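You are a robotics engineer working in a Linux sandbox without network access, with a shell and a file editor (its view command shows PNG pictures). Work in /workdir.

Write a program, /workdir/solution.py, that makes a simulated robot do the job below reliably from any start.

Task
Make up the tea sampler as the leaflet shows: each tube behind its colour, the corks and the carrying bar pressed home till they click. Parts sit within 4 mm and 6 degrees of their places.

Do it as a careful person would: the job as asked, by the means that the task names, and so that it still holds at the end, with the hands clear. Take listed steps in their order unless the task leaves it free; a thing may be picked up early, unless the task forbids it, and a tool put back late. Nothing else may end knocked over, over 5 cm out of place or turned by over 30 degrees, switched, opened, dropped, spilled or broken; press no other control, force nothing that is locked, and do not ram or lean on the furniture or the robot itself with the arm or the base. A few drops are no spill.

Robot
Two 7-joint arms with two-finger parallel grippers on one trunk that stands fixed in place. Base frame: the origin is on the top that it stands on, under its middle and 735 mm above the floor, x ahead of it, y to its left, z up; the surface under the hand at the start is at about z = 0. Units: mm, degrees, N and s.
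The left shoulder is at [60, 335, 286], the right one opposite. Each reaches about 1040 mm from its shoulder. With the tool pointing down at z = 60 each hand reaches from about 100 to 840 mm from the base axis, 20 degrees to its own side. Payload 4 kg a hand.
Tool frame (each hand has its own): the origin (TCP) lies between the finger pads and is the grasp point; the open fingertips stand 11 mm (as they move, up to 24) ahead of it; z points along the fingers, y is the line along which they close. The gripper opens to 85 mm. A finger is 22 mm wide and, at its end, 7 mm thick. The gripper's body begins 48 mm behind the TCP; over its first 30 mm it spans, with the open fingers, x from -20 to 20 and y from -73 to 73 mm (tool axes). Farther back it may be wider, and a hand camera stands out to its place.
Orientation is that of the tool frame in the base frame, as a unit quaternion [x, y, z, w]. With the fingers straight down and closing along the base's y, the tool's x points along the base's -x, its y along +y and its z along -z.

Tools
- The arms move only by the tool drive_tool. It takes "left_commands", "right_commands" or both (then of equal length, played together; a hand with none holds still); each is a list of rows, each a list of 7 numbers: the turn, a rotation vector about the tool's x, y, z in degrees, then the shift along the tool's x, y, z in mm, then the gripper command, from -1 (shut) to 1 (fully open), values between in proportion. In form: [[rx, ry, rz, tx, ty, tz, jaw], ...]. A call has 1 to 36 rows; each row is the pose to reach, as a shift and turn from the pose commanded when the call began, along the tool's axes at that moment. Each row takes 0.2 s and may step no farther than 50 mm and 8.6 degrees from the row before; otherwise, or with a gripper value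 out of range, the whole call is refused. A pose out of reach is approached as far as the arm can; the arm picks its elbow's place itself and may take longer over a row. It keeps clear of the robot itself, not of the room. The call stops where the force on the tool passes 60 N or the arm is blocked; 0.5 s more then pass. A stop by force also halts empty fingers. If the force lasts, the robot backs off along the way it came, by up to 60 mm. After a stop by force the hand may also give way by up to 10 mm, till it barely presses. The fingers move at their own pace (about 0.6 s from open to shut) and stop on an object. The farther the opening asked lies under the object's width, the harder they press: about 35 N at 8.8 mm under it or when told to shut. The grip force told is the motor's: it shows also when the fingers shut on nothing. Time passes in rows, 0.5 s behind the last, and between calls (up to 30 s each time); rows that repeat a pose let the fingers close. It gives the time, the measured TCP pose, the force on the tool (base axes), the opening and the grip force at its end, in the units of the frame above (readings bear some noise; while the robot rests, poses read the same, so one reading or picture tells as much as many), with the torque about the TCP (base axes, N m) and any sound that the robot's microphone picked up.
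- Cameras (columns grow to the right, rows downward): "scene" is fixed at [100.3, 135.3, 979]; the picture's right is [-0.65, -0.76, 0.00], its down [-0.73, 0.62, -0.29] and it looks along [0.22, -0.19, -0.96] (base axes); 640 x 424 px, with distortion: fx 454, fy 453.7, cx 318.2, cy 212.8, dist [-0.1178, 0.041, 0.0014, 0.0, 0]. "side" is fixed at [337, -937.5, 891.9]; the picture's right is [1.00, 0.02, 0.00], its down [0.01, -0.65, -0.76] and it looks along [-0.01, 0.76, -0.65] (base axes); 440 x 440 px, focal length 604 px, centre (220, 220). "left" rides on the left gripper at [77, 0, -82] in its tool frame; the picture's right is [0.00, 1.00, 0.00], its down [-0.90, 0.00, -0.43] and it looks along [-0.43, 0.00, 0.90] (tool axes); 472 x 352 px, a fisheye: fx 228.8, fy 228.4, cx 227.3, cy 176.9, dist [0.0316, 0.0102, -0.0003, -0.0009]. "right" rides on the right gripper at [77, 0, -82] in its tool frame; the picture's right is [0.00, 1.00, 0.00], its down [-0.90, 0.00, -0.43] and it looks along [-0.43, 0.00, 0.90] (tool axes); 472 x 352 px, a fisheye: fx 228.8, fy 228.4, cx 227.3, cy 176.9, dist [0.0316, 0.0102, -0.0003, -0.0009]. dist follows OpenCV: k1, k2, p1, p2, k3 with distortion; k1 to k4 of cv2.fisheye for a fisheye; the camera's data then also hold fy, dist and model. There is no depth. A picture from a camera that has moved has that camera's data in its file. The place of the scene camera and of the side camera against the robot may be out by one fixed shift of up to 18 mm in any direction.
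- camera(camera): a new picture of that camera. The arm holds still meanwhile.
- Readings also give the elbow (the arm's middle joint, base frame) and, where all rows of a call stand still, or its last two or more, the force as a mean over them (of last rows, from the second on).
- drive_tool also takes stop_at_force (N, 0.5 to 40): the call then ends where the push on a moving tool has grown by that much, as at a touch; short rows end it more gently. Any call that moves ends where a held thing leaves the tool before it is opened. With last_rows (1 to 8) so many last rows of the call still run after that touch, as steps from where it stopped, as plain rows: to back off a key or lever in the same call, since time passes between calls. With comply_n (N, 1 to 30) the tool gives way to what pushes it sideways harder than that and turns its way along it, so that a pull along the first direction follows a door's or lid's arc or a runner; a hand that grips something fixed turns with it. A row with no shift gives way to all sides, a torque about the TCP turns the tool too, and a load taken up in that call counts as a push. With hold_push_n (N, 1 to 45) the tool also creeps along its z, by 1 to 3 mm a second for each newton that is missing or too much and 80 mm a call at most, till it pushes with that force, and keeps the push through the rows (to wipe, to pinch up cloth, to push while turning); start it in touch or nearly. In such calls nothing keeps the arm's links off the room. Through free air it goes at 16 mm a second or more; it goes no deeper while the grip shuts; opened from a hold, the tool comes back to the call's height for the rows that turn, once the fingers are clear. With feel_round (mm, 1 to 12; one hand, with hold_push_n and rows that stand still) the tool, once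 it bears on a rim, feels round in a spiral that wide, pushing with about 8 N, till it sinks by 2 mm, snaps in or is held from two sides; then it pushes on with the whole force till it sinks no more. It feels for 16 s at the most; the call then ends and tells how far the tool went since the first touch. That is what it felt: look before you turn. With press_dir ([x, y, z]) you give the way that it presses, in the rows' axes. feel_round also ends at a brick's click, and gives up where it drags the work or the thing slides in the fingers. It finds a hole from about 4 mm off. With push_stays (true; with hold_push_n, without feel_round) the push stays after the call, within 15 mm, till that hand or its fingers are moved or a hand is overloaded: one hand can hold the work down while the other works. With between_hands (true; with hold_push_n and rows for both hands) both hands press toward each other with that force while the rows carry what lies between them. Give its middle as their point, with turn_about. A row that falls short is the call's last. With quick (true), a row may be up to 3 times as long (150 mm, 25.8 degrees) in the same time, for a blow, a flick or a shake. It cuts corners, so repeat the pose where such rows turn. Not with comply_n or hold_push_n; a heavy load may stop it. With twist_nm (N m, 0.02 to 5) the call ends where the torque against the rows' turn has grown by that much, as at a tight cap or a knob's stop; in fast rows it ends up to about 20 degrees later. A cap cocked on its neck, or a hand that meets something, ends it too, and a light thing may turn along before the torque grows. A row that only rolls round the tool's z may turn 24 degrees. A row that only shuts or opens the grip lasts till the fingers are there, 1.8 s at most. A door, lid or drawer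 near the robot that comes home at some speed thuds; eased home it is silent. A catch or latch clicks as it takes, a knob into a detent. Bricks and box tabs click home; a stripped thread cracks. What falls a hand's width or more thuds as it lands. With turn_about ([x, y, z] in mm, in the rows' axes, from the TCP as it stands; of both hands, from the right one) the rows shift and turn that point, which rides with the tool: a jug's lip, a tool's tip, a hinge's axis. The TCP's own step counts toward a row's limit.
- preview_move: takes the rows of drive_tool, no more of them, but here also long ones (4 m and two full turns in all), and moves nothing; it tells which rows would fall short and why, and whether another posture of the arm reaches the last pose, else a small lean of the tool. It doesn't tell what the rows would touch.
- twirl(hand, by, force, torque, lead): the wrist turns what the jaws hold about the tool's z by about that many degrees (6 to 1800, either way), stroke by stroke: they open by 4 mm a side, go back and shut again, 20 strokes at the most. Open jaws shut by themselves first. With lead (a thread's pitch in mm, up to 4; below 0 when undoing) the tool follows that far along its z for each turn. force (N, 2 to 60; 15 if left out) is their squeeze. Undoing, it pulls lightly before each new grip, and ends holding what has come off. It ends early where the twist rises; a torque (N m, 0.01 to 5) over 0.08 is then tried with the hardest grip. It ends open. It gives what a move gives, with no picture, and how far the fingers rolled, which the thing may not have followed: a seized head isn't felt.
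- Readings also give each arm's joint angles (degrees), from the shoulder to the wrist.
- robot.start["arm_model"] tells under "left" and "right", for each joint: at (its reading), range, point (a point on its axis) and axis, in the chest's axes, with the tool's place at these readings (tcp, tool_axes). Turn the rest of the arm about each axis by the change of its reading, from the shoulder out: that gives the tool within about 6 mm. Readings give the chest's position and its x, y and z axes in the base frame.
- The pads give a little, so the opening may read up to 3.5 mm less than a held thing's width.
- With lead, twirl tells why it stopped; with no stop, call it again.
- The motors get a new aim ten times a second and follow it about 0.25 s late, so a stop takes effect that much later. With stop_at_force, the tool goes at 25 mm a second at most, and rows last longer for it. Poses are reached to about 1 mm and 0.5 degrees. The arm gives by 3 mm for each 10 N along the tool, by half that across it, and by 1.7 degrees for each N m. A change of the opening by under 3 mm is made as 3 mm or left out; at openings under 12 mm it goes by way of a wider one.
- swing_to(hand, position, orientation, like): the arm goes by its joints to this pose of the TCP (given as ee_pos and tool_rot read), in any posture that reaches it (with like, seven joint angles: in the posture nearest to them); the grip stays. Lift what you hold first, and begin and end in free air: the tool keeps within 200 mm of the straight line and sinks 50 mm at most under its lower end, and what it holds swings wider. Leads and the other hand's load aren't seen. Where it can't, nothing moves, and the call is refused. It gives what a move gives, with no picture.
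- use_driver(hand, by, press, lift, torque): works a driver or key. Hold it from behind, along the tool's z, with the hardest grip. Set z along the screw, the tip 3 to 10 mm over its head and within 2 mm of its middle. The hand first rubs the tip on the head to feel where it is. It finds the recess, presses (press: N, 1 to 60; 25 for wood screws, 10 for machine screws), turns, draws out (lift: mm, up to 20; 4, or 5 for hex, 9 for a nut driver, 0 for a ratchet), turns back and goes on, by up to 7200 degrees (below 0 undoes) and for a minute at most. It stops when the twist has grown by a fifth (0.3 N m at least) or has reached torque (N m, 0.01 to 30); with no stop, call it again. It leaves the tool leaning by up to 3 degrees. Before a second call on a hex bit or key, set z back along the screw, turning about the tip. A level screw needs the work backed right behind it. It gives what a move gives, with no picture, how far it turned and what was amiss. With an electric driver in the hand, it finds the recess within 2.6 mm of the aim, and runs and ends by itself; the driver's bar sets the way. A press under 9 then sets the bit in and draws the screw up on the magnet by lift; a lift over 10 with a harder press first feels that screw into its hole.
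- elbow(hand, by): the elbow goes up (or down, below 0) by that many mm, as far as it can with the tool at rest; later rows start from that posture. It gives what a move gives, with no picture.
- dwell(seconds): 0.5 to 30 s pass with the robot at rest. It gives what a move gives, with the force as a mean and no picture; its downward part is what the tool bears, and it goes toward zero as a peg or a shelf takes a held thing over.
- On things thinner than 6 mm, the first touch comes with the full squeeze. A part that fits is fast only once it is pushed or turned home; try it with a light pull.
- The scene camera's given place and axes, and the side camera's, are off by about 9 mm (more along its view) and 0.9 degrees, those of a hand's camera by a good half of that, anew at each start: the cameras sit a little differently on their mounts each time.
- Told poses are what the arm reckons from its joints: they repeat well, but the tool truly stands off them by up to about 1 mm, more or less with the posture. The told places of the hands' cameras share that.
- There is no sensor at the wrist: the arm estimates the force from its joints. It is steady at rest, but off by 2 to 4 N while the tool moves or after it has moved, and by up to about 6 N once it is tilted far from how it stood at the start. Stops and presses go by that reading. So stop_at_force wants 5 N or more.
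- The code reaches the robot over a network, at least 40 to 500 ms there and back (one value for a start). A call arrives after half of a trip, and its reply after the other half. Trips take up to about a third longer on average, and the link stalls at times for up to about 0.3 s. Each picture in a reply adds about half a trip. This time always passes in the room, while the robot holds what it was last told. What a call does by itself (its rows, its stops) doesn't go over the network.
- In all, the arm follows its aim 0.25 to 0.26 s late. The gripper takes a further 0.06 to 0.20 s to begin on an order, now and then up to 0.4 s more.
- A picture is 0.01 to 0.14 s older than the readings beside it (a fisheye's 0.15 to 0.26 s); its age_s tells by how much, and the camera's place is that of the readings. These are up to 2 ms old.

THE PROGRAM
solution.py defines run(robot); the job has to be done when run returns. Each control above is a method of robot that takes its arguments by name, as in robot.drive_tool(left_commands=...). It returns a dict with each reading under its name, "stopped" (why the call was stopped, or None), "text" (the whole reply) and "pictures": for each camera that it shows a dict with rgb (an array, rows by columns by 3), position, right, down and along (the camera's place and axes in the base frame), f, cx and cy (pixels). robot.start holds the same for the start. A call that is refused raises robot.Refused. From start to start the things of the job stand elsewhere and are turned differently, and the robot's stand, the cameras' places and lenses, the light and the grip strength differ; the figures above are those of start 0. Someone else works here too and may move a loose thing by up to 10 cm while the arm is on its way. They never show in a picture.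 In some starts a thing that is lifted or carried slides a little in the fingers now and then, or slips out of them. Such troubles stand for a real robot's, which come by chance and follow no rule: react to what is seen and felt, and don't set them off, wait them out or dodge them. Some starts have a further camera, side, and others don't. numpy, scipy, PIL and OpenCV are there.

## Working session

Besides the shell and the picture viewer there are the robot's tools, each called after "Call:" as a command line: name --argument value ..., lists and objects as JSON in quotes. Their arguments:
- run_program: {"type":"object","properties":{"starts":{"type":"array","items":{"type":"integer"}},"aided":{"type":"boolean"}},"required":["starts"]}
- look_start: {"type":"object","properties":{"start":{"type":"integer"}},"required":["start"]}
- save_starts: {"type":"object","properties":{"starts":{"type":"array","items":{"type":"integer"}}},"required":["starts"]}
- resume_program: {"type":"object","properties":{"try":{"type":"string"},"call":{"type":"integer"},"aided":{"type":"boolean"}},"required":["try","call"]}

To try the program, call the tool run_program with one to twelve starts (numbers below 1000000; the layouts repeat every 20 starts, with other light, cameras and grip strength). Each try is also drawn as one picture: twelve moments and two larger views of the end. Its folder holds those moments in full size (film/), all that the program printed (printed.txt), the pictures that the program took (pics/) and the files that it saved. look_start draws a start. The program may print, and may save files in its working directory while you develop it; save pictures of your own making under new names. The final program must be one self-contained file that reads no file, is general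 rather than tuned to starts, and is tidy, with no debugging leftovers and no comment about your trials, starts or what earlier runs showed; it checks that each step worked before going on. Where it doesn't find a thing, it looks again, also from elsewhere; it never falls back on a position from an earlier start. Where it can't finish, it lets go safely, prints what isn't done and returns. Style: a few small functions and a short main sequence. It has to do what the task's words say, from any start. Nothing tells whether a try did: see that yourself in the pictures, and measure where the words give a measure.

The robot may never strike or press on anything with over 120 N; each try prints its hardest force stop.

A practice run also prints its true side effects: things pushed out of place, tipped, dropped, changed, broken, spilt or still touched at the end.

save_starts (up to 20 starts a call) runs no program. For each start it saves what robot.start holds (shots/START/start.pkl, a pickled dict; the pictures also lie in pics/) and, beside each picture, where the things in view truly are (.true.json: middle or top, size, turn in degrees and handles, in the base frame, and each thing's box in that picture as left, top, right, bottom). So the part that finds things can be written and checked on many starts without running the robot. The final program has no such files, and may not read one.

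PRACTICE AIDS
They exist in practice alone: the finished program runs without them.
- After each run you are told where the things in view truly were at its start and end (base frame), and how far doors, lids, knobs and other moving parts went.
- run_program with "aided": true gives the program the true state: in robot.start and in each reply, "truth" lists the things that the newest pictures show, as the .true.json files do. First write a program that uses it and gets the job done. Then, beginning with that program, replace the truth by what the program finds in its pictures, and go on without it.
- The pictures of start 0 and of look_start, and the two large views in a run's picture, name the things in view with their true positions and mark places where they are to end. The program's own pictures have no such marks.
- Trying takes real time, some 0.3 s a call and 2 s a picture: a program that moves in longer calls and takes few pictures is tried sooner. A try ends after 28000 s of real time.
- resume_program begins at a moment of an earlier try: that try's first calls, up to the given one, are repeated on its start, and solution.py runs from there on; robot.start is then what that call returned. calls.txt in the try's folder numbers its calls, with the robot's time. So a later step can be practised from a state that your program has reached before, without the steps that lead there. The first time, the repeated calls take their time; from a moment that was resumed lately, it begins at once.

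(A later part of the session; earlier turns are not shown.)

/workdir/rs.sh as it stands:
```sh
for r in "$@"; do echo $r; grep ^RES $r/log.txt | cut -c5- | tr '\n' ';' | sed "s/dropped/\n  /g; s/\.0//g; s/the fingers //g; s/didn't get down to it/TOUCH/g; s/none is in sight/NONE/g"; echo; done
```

Call:
run_program --starts '[60,81,88,97]' --aided true

```text
start 60: the program ran to its end; ended at 342 s after 241 calls; force stops 0; side effects: none; picture: runs/025_start60/film.png
truly, at the start (base frame, mm): hole plate middle [311.0, -4.0, 21.0], turned -90.0 degrees; green tea tube middle [291.0, 196.0, 57.0], turned -90.0 degrees; yellow tea tube middle [291.0, 316.0, 57.0], turned -90.0 degrees; red tea tube middle [391.0, 226.0, 57.0], turned -90.0 degrees; blue tea tube middle [291.0, 256.0, 57.0], turned -90.0 degrees; white tea tube middle [391.0, 286.0, 57.0], turned -90.0 degrees; cork middle [297.0, -191.0, 22.0], turned 29.0 degrees; cork middle [301.0, -264.0, 22.0], turned -90.0 degrees; cork middle [301.0, -324.0, 22.0], turned -90.0 degrees; cork middle [381.0, -234.0, 22.0], turned -90.0 degrees; cork middle [381.0, -294.0, 22.0], turned -90.0 degrees; carrying bar middle [241.0, -4.0, 26.0], turned -90.0 degrees; sampler leaflet middle [614.0, -133.0, 133.0], turned -90.0 degrees; sampler rack middle [413.0, -4.0, 79.0], turned -90.0 degrees; sampler work board middle [351.0, -4.0, 16.0], turned -90.0 degrees
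truly, at the end (base frame, mm): hole plate middle [425.0, -4.0, 71.0], turned -90.0 degrees; green tea tube middle [291.0, 196.0, 57.0], turned -90.0 degrees; yellow tea tube middle [291.0, 316.0, 57.0], turned -90.0 degrees; red tea tube middle [391.0, 226.0, 57.0], turned -90.0 degrees; blue tea tube middle [291.0, 256.0, 57.0], turned -90.0 degrees; white tea tube middle [391.0, 286.0, 57.0], turned -90.0 degrees; cork middle [297.0, -191.0, 22.0], turned 29.0 degrees; cork middle [301.0, -264.0, 22.0], turned -90.0 degrees; cork middle [301.0, -324.0, 22.0], turned -90.0 degrees; cork middle [381.0, -234.0, 22.0], turned -90.0 degrees; cork middle [381.0, -294.0, 22.0], turned -90.0 degrees; carrying bar middle [183.0, -6.0, 9.0], turned -90.0 degrees; sampler rack middle [417.0, -4.0, 79.0], turned -90.0 degrees; sampler work board middle [351.0, -4.0, 16.0], turned -90.0 degrees; sampler leaflet middle [614.0, -133.0, 133.0], turned -90.0 degrees

start 81: the program ran to its end; ended at 382 s after 239 calls; force stops 0; side effects: none; picture: runs/025_start81/film.png
truly, at the start (base frame, mm): hole plate middle [317.0, 30.0, 21.0], turned -82.0 degrees; green tea tube middle [291.0, 246.0, 57.0], turned -90.0 degrees; yellow tea tube middle [291.0, 366.0, 57.0], turned -90.0 degrees; red tea tube middle [391.0, 276.0, 57.0], turned -90.0 degrees; blue tea tube middle [291.0, 306.0, 57.0], turned -90.0 degrees; white tea tube middle [391.0, 336.0, 57.0], turned -90.0 degrees; cork middle [315.0, -146.0, 22.0], turned -95.0 degrees; cork middle [301.0, -214.0, 22.0], turned -90.0 degrees; cork middle [301.0, -274.0, 22.0], turned -90.0 degrees; cork middle [381.0, -184.0, 22.0], turned -90.0 degrees; cork middle [381.0, -244.0, 22.0],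 turned -90.0 degrees; carrying bar middle [241.0, 46.0, 26.0], turned -90.0 degrees; sampler leaflet middle [627.0, -57.0, 133.0], turned -90.0 degrees; sampler rack middle [414.0, 46.0, 79.0], turned -90.0 degrees; sampler work board middle [351.0, 46.0, 16.0], turned -90.0 degrees
truly, at the end (base frame, mm): hole plate middle [422.0, 46.0, 71.0], turned -90.0 degrees; green tea tube middle [291.0, 246.0, 57.0], turned -90.0 degrees; yellow tea tube middle [291.0, 366.0, 57.0], turned -90.0 degrees; red tea tube middle [391.0, 276.0, 57.0], turned -90.0 degrees; blue tea tube middle [291.0, 306.0, 57.0], turned -90.0 degrees; white tea tube middle [391.0, 336.0, 57.0], turned -90.0 degrees; cork middle [315.0, -146.0, 22.0], turned -95.0 degrees; cork middle [301.0, -214.0, 22.0], turned -90.0 degrees; cork middle [301.0, -274.0, 22.0], turned -90.0 degrees; cork middle [381.0, -184.0, 22.0], turned -90.0 degrees; cork middle [381.0, -244.0, 22.0], turned -90.0 degrees; carrying bar middle [240.0, 41.0, 26.0], turned -88.0 degrees; sampler rack middle [414.0, 46.0, 79.0], turned -90.0 degrees; sampler work board middle [351.0, 46.0, 16.0], turned -90.0 degrees; sampler leaflet middle [627.0, -57.0, 133.0], turned -90.0 degrees

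start 88: the program ran to its end; ended at 374 s after 252 calls; force stops 0; side effects: none; picture: runs/025_start88/film.png
truly, at the start (base frame, mm): hole plate middle [261.0, 63.0, 21.0], turned 99.0 degrees; green tea tube middle [241.0, 246.0, 57.0], turned -90.0 degrees; yellow tea tube middle [241.0, 366.0, 57.0], turned -90.0 degrees; red tea tube middle [341.0, 276.0, 57.0], turned -90.0 degrees; blue tea tube middle [241.0, 306.0, 57.0], turned -90.0 degrees; white tea tube middle [341.0, 336.0, 57.0], turned -90.0 degrees; cork middle [251.0, -154.0, 22.0], turned -90.0 degrees; cork middle [251.0, -214.0, 22.0], turned -90.0 degrees; cork middle [251.0, -274.0, 22.0], turned -90.0 degrees; cork middle [331.0, -184.0, 22.0], turned -90.0 degrees; cork middle [331.0, -244.0, 22.0], turned -90.0 degrees; carrying bar middle [191.0, 46.0, 26.0], turned -90.0 degrees; sampler rack middle [364.0, 46.0, 79.0], turned -90.0 degrees; sampler leaflet middle [567.0, -100.0, 133.0], turned -91.0 degrees; sampler work board middle [301.0, 46.0, 16.0], turned -90.0 degrees
truly, at the end (base frame, mm): hole plate middle [371.0, 46.0, 71.0], turned 90.0 degrees; green tea tube middle [241.0, 246.0, 57.0], turned -90.0 degrees; yellow tea tube middle [241.0, 366.0, 57.0], turned -90.0 degrees; red tea tube middle [341.0, 276.0, 57.0], turned -90.0 degrees; blue tea tube middle [241.0, 306.0, 57.0], turned -90.0 degrees; white tea tube middle [341.0, 336.0, 57.0], turned -90.0 degrees; cork middle [251.0, -154.0, 22.0], turned -90.0 degrees; cork middle [251.0, -214.0, 22.0], turned -90.0 degrees; cork middle [251.0, -274.0, 22.0], turned -90.0 degrees; cork middle [331.0, -184.0, 22.0], turned -90.0 degrees; cork middle [331.0, -244.0, 22.0],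 turned -90.0 degrees; carrying bar middle [188.0, 41.0, 26.0], turned -90.0 degrees; sampler rack middle [364.0, 46.0, 79.0], turned -90.0 degrees; sampler work board middle [301.0, 46.0, 16.0], turned -90.0 degrees; sampler leaflet middle [567.0, -100.0, 133.0], turned -91.0 degrees

start 97: the program ran to its end; ended at 127 s after 89 calls; force stops 0; side effects: none; picture: runs/025_start97/film.png
truly, at the start (base frame, mm): hole plate middle [311.0, -54.0, 21.0], turned -90.0 degrees; green tea tube middle [291.0, 146.0, 57.0], turned -90.0 degrees; yellow tea tube middle [291.0, 266.0, 57.0], turned -90.0 degrees; red tea tube middle [391.0, 176.0, 57.0], turned -90.0 degrees; blue tea tube middle [291.0, 206.0, 57.0], turned -90.0 degrees; white tea tube middle [391.0, 236.0, 57.0], turned -90.0 degrees; cork middle [301.0, -254.0, 22.0], turned -90.0 degrees; cork middle [301.0, -314.0, 22.0], turned -90.0 degrees; cork middle [319.0, -392.0, 22.0], turned 149.0 degrees; cork middle [397.0, -282.0, 22.0], turned 87.0 degrees; cork middle [388.0, -356.0, 22.0], turned -132.0 degrees; carrying bar middle [241.0, -54.0, 26.0], turned -90.0 degrees; sampler leaflet middle [629.0, -171.0, 133.0], turned -89.0 degrees; sampler rack middle [413.0, -54.0, 79.0], turned -90.0 degrees; sampler work board middle [351.0, -54.0, 16.0], turned -90.0 degrees
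truly, at the end (base frame, mm): hole plate middle [322.0, -49.0, 39.0], turned -95.0 degrees; green tea tube middle [291.0, 146.0, 57.0], turned -90.0 degrees; yellow tea tube middle [291.0, 266.0, 57.0], turned -90.0 degrees; red tea tube middle [391.0, 176.0, 57.0], turned -90.0 degrees; blue tea tube middle [291.0, 206.0, 57.0], turned -90.0 degrees; white tea tube middle [391.0, 236.0, 57.0], turned -90.0 degrees; cork middle [301.0, -254.0, 22.0], turned -90.0 degrees; cork middle [301.0, -314.0, 22.0], turned -90.0 degrees; cork middle [319.0, -392.0, 22.0], turned 149.0 degrees; cork middle [397.0, -282.0, 22.0], turned 87.0 degrees; cork middle [388.0, -356.0, 22.0], turned -132.0 degrees; carrying bar middle [241.0, -54.0, 26.0], turned -90.0 degrees; sampler rack middle [413.0, -54.0, 79.0], turned -90.0 degrees; sampler work board middle [351.0, -54.0, 16.0], turned -90.0 degrees; sampler leaflet middle [629.0, -171.0, 133.0], turned -89.0 degrees
```

```bash
cd /workdir && bash rs.sh runs/025_*; grep -h 'search\|locate plate' runs/025_start97/log.txt | sed -n 3,12p | cut -c1-190;  tail -22 runs/025_start60/log.txt | grep -v 'PIC\|err\|locate\|look_at' | sed -E 's/ el \[[^]]*\] j [-0-9 ]+//' | cut -c1-190
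```

```text
runs/025_start60
got 1 44 [0];
   [307, 2, 21] [17, 25] yaw -95 tilt 180;got 1 44 [180];
   [346, 6, 19] [9, 28] yaw -90 tilt 165;got 1 8 [179];
   [265, 5, 26] [9, 43] yaw -89 tilt 140;got 1 8 [179];
   [271, -9, 21] [17, 25] yaw -89 tilt 180;got 1 44 [180];
   [295, 2, 21] [17, 25] yaw -88 tilt 180;got 1 44 [179];
   [344, 3, 19] [9, 29] yaw -91 tilt 166;got 1 8 [179];
   [279, -10, 19] [9, 29] yaw -90 tilt 164;TOUCH;got 2 8 [180];
   [357, -10, 26] [9, 43] yaw -90 tilt 140;TOUCH;got 2 8 [179];in True;
runs/025_start81
got 1 44 [0];
   [342, 46, 20] [9, 30] yaw -89 tilt 15;got 1 8 [1];
   [269, 47, 30] [16, 43] yaw -89 tilt 26;got 1 8 [0];
   [314, 52, 21] [17, 25] yaw -95 tilt 0;got 1 44 [0];
   [326, 47, 21] [17, 25] yaw -88 tilt 0;got 1 44 [0];
   [274, 51, 21] [17, 25] yaw -88 tilt 0;TOUCH;got 2 8 [0];
   [298, 53, 21] [17, 25] yaw -90 tilt 0;got 1 44 [0];
   [284, 54, 21] [9, 32] yaw -90 tilt 21;TOUCH;got 2 9 [0];
   [348, 54, 18] [9, 27] yaw -90 tilt 14;got 1 8 [0];in True;
runs/025_start88
got 1 44 [0];
   [292, 50, 20] [9, 30] yaw 87 tilt 14;got 1 8 [0];
   [230, 50, 20] [9, 30] yaw 91 tilt 16;TOUCH;got 2 8 [1];
   [238, 50, 21] [17, 25] yaw 90 tilt 0;got 1 44 [0];
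   [290, 47, 20] [9, 31] yaw 90 tilt 18;got 1 8 [1];
   [282, 40, 21] [17, 25] yaw 88 tilt 0;got 1 44 [1];
   [296, 48, 19] [9, 28] yaw 90 tilt 15;got 1 8 [0];
   [215, 52, 25] [9, 42] yaw 90 tilt 37;got 1 8 [1];
   [273, 44, 21] [17, 25] yaw 88 tilt 0;got 1 44 [0];
   [298, 51, 18] [9, 27] yaw 90 tilt 14;got 1 8 [1];in True;
runs/025_start97
got 1 44 [0];
   [273, -47, 30] [15, 46] yaw -87 tilt 30;got 1 9 [1];
   [322, -49, 39] [17, 61] yaw -95 tilt 90;NONE;NONE;NONE;NONE;NONE;NONE;NONE;
    locate plate_outline [289.86 -54.56 191.62  -0.27   0.14  -0.14] score 0.76 d [-0.05  0.11  0.05 -0.25 -0.   -0.15] TRUE hole plate d [-1.14  0.44 -1.38] yaw -90.0 tilt 0
    search (273,-48):0.66 (274,-90):0.52 (270,-5):0.51 (268,39):0.39
    locate plate_outline [273.85 -47.42  33.31  -1.44  30.18   2.43] score 0.79 d [ 1.25  0.94  8.31 -0.64 30.21 -0.53] TRUE hole plate d [  0.85  -0.42 -12.69] yaw -87.0 tilt 30
    locate plate_outline [272.01 -52.84 191.89   0.44   0.08   0.43] score 0.38 d [-0.36  0.78  1.07  0.51  0.    0.35] TRUE hole plate d [-0.99  0.16 -1.11] yaw -90.0 tilt 1
    search (421,-56):0.37 (421,-100):0.32 (421,-14):0.32 (384,-49):0.28
    search (420,-58):0.32 (232,-74):0.29 (232,-52):0.29 (420,-101):0.28
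    search (423,-56):0.36 (420,-100):0.31 (421,-14):0.31 (232,-55):0.29
    search (423,-56):0.39 (423,-14):0.34 (420,-97):0.33 (384,-62):0.29
    search (421,-58):0.31 (232,-67):0.30 (232,-38):0.29 (232,-109):0.27
    search (420,-55):0.36 (421,-14):0.31 (420,-97):0.31 (232,-53):0.29
#215 322.6 r line_up   [329.9, -2.3, 201.9] F [2.0, -1.4, -1.4] w 8.5 35.7
    see_held hole plate slid [-0.04  0.03  0.47 -0.32 -0.   -0.03]
#217 324.3 r enter   [443.8, -4.2, 201.8] F [0.8, -1.7, -0.3] w 8.5 35.9
#218 326.3 r enter  {'stop_at_force': 8} [443.6, -4.5, 175.6] F [0.3, -2.1, 0.0] w 8.5 36.1
#219 330.7 r enter  {'stop_at_force': 5} [443.8, -4.2, 162.1] F [-0.5, -2.3, 0.4] w 8.5 36.1
    enter hole plate True off [ 0.09 -0.14 -5.01] clicked False
#220 335.7 r insert  {'stop_at_force': 8} [442.9, -4.4, 85.4] F [-1.4, -1.7, 1.4] w 8.5 36.5['stopped in row 23 (right hand): touch']
#221 337.1 r let_go   [442.9, -4.5, 85.4] F [0.3, -1.1, 0.8] w 20.4 0.0
#222 338.6 r is_in_place   [443.2, -4.1, 240.7] F [1.8, -0.6, 0.5] w 20.4 0.1
#223 341.2 r is_in_place swing_to  [443.2, -4.1, 241.1] F [0.6, -0.3, 1.4] w 20.4 0.1
#224 342.1 r is_in_place   [426.1, -4.6, 229.8] F [1.2, -0.4, 0.1] w 20.4 0.2
    is_in_place hole plate 0 True
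RES in True
```

```bash
cd /workdir && cat build.sh && sed -n 1,360p src/main.py
```

```text
#!/bin/bash
cd /workdir; if [ "$1" = final ]; then cp src/main.py solution.py; else cat src/main.py src/debug.py $2 > solution.py; fi; python3 -m py_compile solution.py
"""Makes up the tea sampler: hole plate, five tubes, five corks, carrying bar.

Parts are found by matching their outlines to the edges in the hand cameras' pictures. Each
camera is first calibrated on the rack's colour labels. Units are mm, degrees and N.
"""
from collections import namedtuple
from contextlib import suppress
from itertools import product

import cv2
import numpy as np
from scipy import ndimage
from scipy.spatial.transform import Rotation

# The kit. A part's frame lies in the middle of its top, with y along its length; the rack's
# lies in its middle pocket, with the labels toward -x.
BOARD_Z, RACK_Z, POST_TOP_Z = 9.0, 33.0, 149.0
SLOTS = 43.0 * np.arange(-2, 3)
POST_Y, LABEL_X = 118.0, -39.0
FINGER_REACH = 23.0     # the fingertips stand this far beyond the TCP
CLEAR_Z = 200.0         # an empty hand passes over everything at this height
SWING_Z = 240.0         # and at this one it may also sink, as when the arm changes its posture
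LEAST_REACH = 250.0     # the elbow can't fold the wrist nearer to the shoulder


class Setback(Exception):
    """A step didn't work."""


# ---------------------------------------------------------------- poses (4 x 4 matrices)

def motion(x=0.0, y=0.0, z=0.0, rx=0.0, ry=0.0, rz=0.0):
    pose = np.eye(4)
    pose[:3, :3] = Rotation.from_rotvec([rx, ry, rz], degrees=True).as_matrix()
    pose[:3, 3] = x, y, z
    return pose


def carry(pose, points):
    return np.asarray(points) @ pose[:3, :3].T + pose[:3, 3]


def between(a, b):
    return np.linalg.inv(a) @ b


def change(a, b):
    """The arguments of the motion that leads from one pose to another."""
    step = between(a, b)
    return np.r_[step[:3, 3], Rotation.from_matrix(step[:3, :3]).as_rotvec(degrees=True)]


def heading(pose):
    return np.degrees(np.arctan2(-pose[0, 1], pose[1, 1]))


def leans(pose):
    return abs(pose[2, 0]) > np.sin(np.radians(8))


def level(pose, z, x=0.0, y=0.0, turn=0.0):
    """An upright pose at height z, shifted and turned in the plane of the given one."""
    return motion(*pose[:2, 3], z, rz=heading(pose)) @ motion(x, y, rz=turn)


# ---------------------------------------------------------------- outlines: rows of point and direction

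def line(a, b, gap):
    a, b = np.array(a, float), np.array(b, float)
    length = np.linalg.norm(b - a)
    count = max(3, int(length / gap))
    along = (np.arange(count)[:, None] + 1) / (count + 1)
    return np.hstack([a + along * (b - a), np.tile((b - a) / length, (count, 1))])


def box(x, y, z, width, length, gap_across, gap_along):
    corners = [(x + i * width / 2, y + j * length / 2, z) for i, j in ((1, 1), (-1, 1), (-1, -1), (1, -1))]
    return np.vstack([line(corners[k - 1], corners[k], gap_across if k % 2 else gap_along) for k in range(4)])


def ring(y, z, radius, count):
    a = np.arange(count) * 2 * np.pi / count
    return np.column_stack([radius * np.cos(a), y + radius * np.sin(a), 0 * a + z, -np.sin(a), np.cos(a), 0 * a])


def labels_outline(eye):
    return np.vstack([box(LABEL_X, y, 0, 14.4, 34.4, 3, 3) for y in SLOTS])


def plate_outline(eye):
    return np.vstack([box(0, 0, 0, 44, 260, 6, 6)] + [ring(y, 0, 13.3, 28) for y in SLOTS]
                     + [ring(y, 0, 4.5, 10) for y in (-POST_Y, POST_Y)])


def tube_outline(eye):
    """The two edges of the colour band, as far as they face the eye; from right above, the rim too."""
    band = np.vstack([ring(0, z, 12.7, 40) for z in (-24, -42)])
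    facing = ((eye[:2] - band[:, :2]) * band[:, :2]).sum(1) > 0
    return band[facing] if facing.any() else np.vstack([band, ring(0, 0, 12.3, 40)])


def cork_outline(eye):
    return ring(0, -1, 12.9, 36)


def bar_outline(eye):
    return box(0, 0, -1.2, 17.8, 259.2, 1.5, 6)


# match: the least score that counts as seen. width, opening: of the fingers on it and round it. depth: from top to foot.
# grip: the TCP above the top. rest_z, seat_z: the top as laid out and when home. entry_z: where
# the foot meets its place. area: where to look for it first, from the rack.
Part = namedtuple("Part", "name outline match long clicks width opening depth grip rest_z entry_z seat_z area")
PLATE = Part("hole plate", plate_outline, 0.5, True, False, 44, 53, 8, 9, 25, POST_TOP_Z, 75, (-110, 0))
TUBE = Part("tube", tube_outline, 0.3, False, False, 25, 39, 95, 1, 104, 75, 122, (-80, 260))
CORK = Part("cork", cork_outline, 0.42, False, True, 27, 40, 26, 10, 35, 122, 136, (-80, -265))
BAR = Part("carrying bar", bar_outline, 0.55, True, True, 18, 32, 17, 9, 34, POST_TOP_Z, 155.5, (-170, 0))
PLATE_BY_WALL = PLATE._replace(width=9.5, opening=24)      # with one finger in the middle hole
WALL_X = 17.6


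# ---------------------------------------------------------------- seeing

def camera_pose(picture):
    pose = motion(*picture["position"])
    pose[:3, :3] = Rotation.from_matrix(np.column_stack([picture[k] for k in ("right", "down", "along")])).as_matrix()
    return pose


class View:
    """A picture from a hand's camera, with the hand's pose and opening at that moment."""

    def __init__(self, picture, hand):
        self.lens, self.rgb = picture, picture["rgb"].astype(np.float32)
        self.camera, self.mount, self.opening = hand.camera, hand.mount, hand.width
        self.hand = camera_pose(picture) @ np.linalg.inv(hand.camera)
        self.hand[:3, 3] = hand.pose[:3, 3]

    @property
    def pose(self):
        return self.hand @ self.camera @ motion(*self.mount)

    def project(self, points):
        q = carry(np.linalg.inv(self.pose), points)
        off_axis = np.hypot(q[..., 0], q[..., 1]) + 1e-9
        angle = np.arctan2(off_axis, q[..., 2])
        gain = angle * np.polyval([*self.lens["dist"][::-1], 1], angle ** 2) / off_axis
        return np.stack([self.lens["cx"] + self.lens["f"] * gain * q[..., 0],
                         self.lens["cy"] + self.lens["fy"] * gain * q[..., 1]], -1)

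    def visible(self, points):
        """Which points lie in the picture and not behind the gripper."""
        pixels = self.project(points)
        seen = np.all((pixels > 5) & (pixels < np.array(self.rgb.shape[1::-1]) - 6), -1)
        seen &= np.linalg.norm(pixels - [self.lens["cx"], self.lens["cy"]], axis=-1) < 1.04 * self.lens["f"]
        eye = between(self.hand, self.pose)[:3, 3]
        rays = carry(np.linalg.inv(self.hand), points) - eye
        for x in (-12, 0, 12):
            share = (x - eye[0]) / np.maximum(rays[..., 0], 1e-6)
            aside = abs(eye[1] + share * rays[..., 1]) - self.opening / 2
            up = eye[2] + share * rays[..., 2] + 25.5 - 12 * (self.opening / 85) ** 2
            finger = (up > 0) & (aside > -1) & (aside < 11 + 1.2 * np.maximum(up - 20, 0))
            seen &= ~((share < 1) & (finger | (up > 72)))
        return seen

    def colours(self, pixels):
        return np.stack([ndimage.map_coordinates(self.rgb[..., c], [pixels[..., 1], pixels[..., 0]], order=1)
                         for c in range(3)], -1)

    def edge_field(self, grid):
        """Edges on a grid of points, as complex numbers: twice their direction, and of size 1 if clear."""
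        flat = cv2.remap(np.log(self.rgb + 25), self.project(grid).astype(np.float32), None, cv2.INTER_LINEAR)
        flat = cv2.GaussianBlur(flat, None, 0.8)
        slope = np.gradient(flat, axis=0) + 1j * np.gradient(flat, axis=1)
        return self.visible(grid) * (slope ** 2).sum(-1) / ((abs(slope) ** 2).sum(-1) + 0.025 ** 2)

    def trace(self, outline, pose, reach):
        """Outline points with an edge within reach, its pixels and normals, and how many were tried."""
        rows = outline(between(pose, self.pose)[:3, 3])
        rows = rows[self.visible(carry(pose, rows[:, :3]))]
        pixels = self.project(carry(pose, rows[:, :3]))
        along = self.project(carry(pose, rows[:, :3] + 0.1 * rows[:, 3:])) - pixels
        along /= np.linalg.norm(along, axis=1, keepdims=True) + 1e-12
        normal = along[:, ::-1] * [1, -1]
        steps = np.arange(-reach - 1, reach + 1.1, 0.5)
        across = pixels[:, None] + normal[:, None] * steps[:, None]
        profile = np.log(sum(self.colours(across + k * along[:, None]) for k in (-1, 0, 1)) / 3 + 60)
        slope = np.linalg.norm(ndimage.gaussian_filter1d(profile, 1.2, 1, order=1, mode="nearest"), axis=2)
        peak = np.argmax(slope[:, 2:-2], 1) + 2
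        a, b, c = (slope[np.arange(len(peak)), peak + k] for k in (-1, 0, 1))
        offset = steps[peak] + 0.25 * (a - c) / np.minimum(a - 2 * b + c, -1e-9)
        found = (b >= a) & (b >= c) & (b > 0.01)
        return rows[found, :3], (pixels + normal * offset[:, None])[found], normal[found], len(rows)


def search(views, outline, around, span, turns=(0,), count=1, cell=1.0):
    """The best places for an outline within span (x, y) of a pose and level with it, with scores."""
    rows = outline(np.array([0.0, 0.0, 1e4]))
    half = int(np.linalg.norm(rows[:, :2], axis=1).max() / cell) + 2
    xs, ys = (cell * np.arange(-int(s / cell) - half, int(s / cell) + half + 1) for s in span)
    grid = np.stack(np.meshgrid(xs, ys, [0.0], indexing="ij"), -1)[:, :, 0]
    scores = np.zeros((len(turns), len(xs), len(ys)), np.float32)
    for z in np.unique(rows[:, 2]):
        field = sum(view.edge_field(carry(around, grid + [0, 0, z])) for view in views) / len(views)
        layer = rows[rows[:, 2] == z]
        for score, turn in zip(scores, turns):
            spin = np.exp(1j * np.radians(turn))
            spots = (layer[:, 0] + 1j * layer[:, 1]) * spin / cell + half * (1 + 1j)
            kernel = np.zeros((2 * half + 1,) * 2, complex)
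            np.add.at(kernel, (np.rint(spots.real).astype(int), np.rint(spots.imag).astype(int)),
                      -((layer[:, 3] + 1j * layer[:, 4]) * spin) ** 2 / len(rows))
            for side in (np.real, np.imag):
                score += cv2.filter2D(np.float32(side(field)), -1, np.float32(side(kernel)))
    scores, grid = scores[:, half:-half, half:-half], grid[half:-half, half:-half]
    places = []
    for _ in range(count):
        k, i, j = np.unravel_index(np.argmax(scores), scores.shape)
        places.append((around @ motion(*grid[i, j], rz=turns[k]), float(scores[k, i, j])))
        scores[:, np.linalg.norm(grid - grid[i, j], axis=-1) < 22] = -1
    return places


def solve(misfit, start, slack, tolerance):
    """Robust least squares. Each unknown is held to zero within about its slack; no slack fixes it."""
    slack, x = np.array(slack, float), np.array(start, float)
    free = np.flatnonzero(slack)
    hold = slack[free] ** -2.0
    for _ in range(4):
        errors = misfit(x)
        slopes = np.column_stack([(misfit(x + 1e-3 * np.eye(len(x))[k]) - errors) / 1e-3 for k in free])
        weighted = slopes.T / (1 + (errors / tolerance) ** 2)
        x[free] -= np.linalg.solve(weighted @ slopes + np.diag(hold), weighted @ errors + hold * x[free])
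    return x


def edge_errors(views, traces, pose):
    return np.concatenate([((view.project(carry(pose, points)) - pixels) * normals).sum(1)
                           for view, (points, pixels, normals, _) in zip(views, traces)])


def refine(views, outline, pose, slack):
    """Fits a pose to the edges, with slack on its own axes. Also gives the share of the outline that fits."""
    shift = np.zeros(6)
    for reach in (3, 2, 2):
        traces = [view.trace(outline, pose @ motion(*shift), reach) for view in views]
        shift = solve(lambda x: edge_errors(views, traces, pose @ motion(*x)), shift, slack, reach / 5)
    pose = pose @ motion(*shift)
    return pose, np.sum(abs(edge_errors(views, traces, pose)) < 0.7) / max(30, sum(trace[3] for trace in traces))


def locate(views, outline, around, span, slack, turns=(0,), lifts=(0,), rolls=(0,), cell=1.0):
    """The outline's exact pose near a guess, and its score."""
    places = [search(views, outline, around @ motion(z=lift, ry=roll), span, turns, cell=cell)[0]
              for lift, roll in product(lifts, rolls)]
    pose, score = max(places, key=lambda place: place[1])
    return refine(views, outline, pose, slack)[0], score


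def tints(view, points):
    """Colours apart from their brightness."""
    logs = np.log(view.colours(view.project(points)) + 12)
    return logs - logs.mean(-1, keepdims=True)


def slot_by_colour(view, tube, label_tints):
    """The slot whose label has the colour of the tube's band, or None."""
    eye = between(tube, view.pose)[:2, 3]
    band = np.vstack([ring(0, z, 12.7, 40)[:, :3] for z in (-29, -33, -37)])
    band = band[band[:, :2] @ eye > 0.7 * 12.7 * np.linalg.norm(eye)]
    gaps = np.percentile(np.linalg.norm(tints(view, carry(tube, band))[:, None] - label_tints, axis=2), 35, axis=0)
    return SLOTS[np.argmin(gaps)] if gaps.min() < 0.3 else None


# ---------------------------------------------------------------- moving

class Hand:
    """One arm. In its poses the wrist lies toward z, the camera toward -x, and the fingers close along y."""

    TOOL = motion(ry=180)

    def __init__(self, robot, side, turn):
        self.robot, self.side, self.turn = robot, side, turn
        self.reply = robot.start
        self.aim, self.adrift, self.opening = self.pose, True, 85.0
        self.camera = between(self.pose, camera_pose(robot.start["pictures"][side]))
        self.mount = np.zeros(6)
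        arm = robot.start["arm_model"][side]
        self.shoulder = np.add(robot.start["chest position"], arm["point"][1])
        self.wrist = [0, 0, np.linalg.norm(np.subtract(arm["tcp"], arm["point"][5]))]
        self.rack = self.label_tints = self.held_width = self.taken_at = None
        self.clicked = False

    @property
    def pose(self):
        tool = motion(*self.reply[self.side + "_ee_pos"])
        tool[:3, :3] = Rotation.from_quat(self.reply[self.side + "_tool_rot"]).as_matrix()
        return tool @ self.TOOL

    @property
    def joints(self):
        return list(self.reply[self.side + "_joint angles"])

    @property
    def width(self):
        return self.reply[self.side + "_grip_width"]

    def reach(self, pose):
        return np.linalg.norm(carry(pose, self.wrist) - self.shoulder)

    def elbow_up(self, pose):
        """Rough joint angles for a pose that keep the elbow away from the robot's surroundings."""
        x, y = pose[:2, 3] - self.shoulder[:2]
        outward, turn = np.sign(self.turn) * np.array([np.degrees(np.arctan2(y, x)), heading(pose)])
        return [-15 - outward, 20, -20, 100, 10, 65, 170 + outward - turn]

    def call(self, control, **arguments):
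        try:
            return getattr(self.robot, control)(**arguments)
        except self.robot.Refused as refusal:
            raise Setback(f"{control} was refused: {refusal}")

    def look(self):
        return View(self.call("camera", camera=self.side)["pictures"][self.side], self)

    def move(self, goal=None, opening=None, step=40.0, rest=1, **guard):
        """Goes straight to a pose. With a guard it may end at a touch; else it has to arrive."""
        goal = self.aim if goal is None else goal
        if opening is not None:
            self.opening, self.held_width = opening, None
        way = np.roll(change(self.aim @ self.TOOL, goal @ self.TOOL), 3)
        count = int(np.ceil(max(1, np.linalg.norm(way[:3]) / 7.5, np.linalg.norm(way[3:]) / step)))
        rows = [[*(way * min(1, k / count)).tolist(), self.opening / 42.5 - 1] for k in range(1, count + rest + 1)]
        self.reply = self.call("drive_tool", **{self.side + "_commands": rows}, **guard)
        self.clicked |= any(word in self.reply["text"].partition("heard:")[2] for word in ("snap", "click"))
        stopped = self.reply["stopped"]
        short = not self.adrift and np.linalg.norm((self.pose - goal)[:3, 3]) > 6
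        self.adrift |= bool(stopped or short or "hold_push_n" in guard)
        self.aim = self.pose if self.adrift else goal
        if self.held_width and (self.width < self.held_width - 3 or "left the tool" in (stopped or "")):
            self.held_width = None
            raise Setback("it slipped from the fingers")
        if not guard and (stopped or short):
            raise Setback(stopped or f"the {self.side} arm fell short")

    def push(self, force, **more):
        """Presses straight down, however the hand is tilted."""
        down = -(self.aim @ self.TOOL)[2, :3]
        self.move(rest=5, hold_push_n=force, press_dir=down.tolist(), **more)

    def let_go(self):
        self.move(opening=self.width + 12, rest=2)

    def swing(self, goal):
        """Goes to a pose by the joints, which sets the arm's aim anew and, if the hand is empty, its posture."""
        tool = goal @ self.TOOL
        self.reply = self.call("swing_to", hand=self.side, position=tool[:3, 3].tolist(),
                               orientation=Rotation.from_matrix(tool[:3, :3]).as_quat().tolist(),
                               like=self.joints if self.held_width else self.elbow_up(goal))
        self.aim, self.adrift = goal, False
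```

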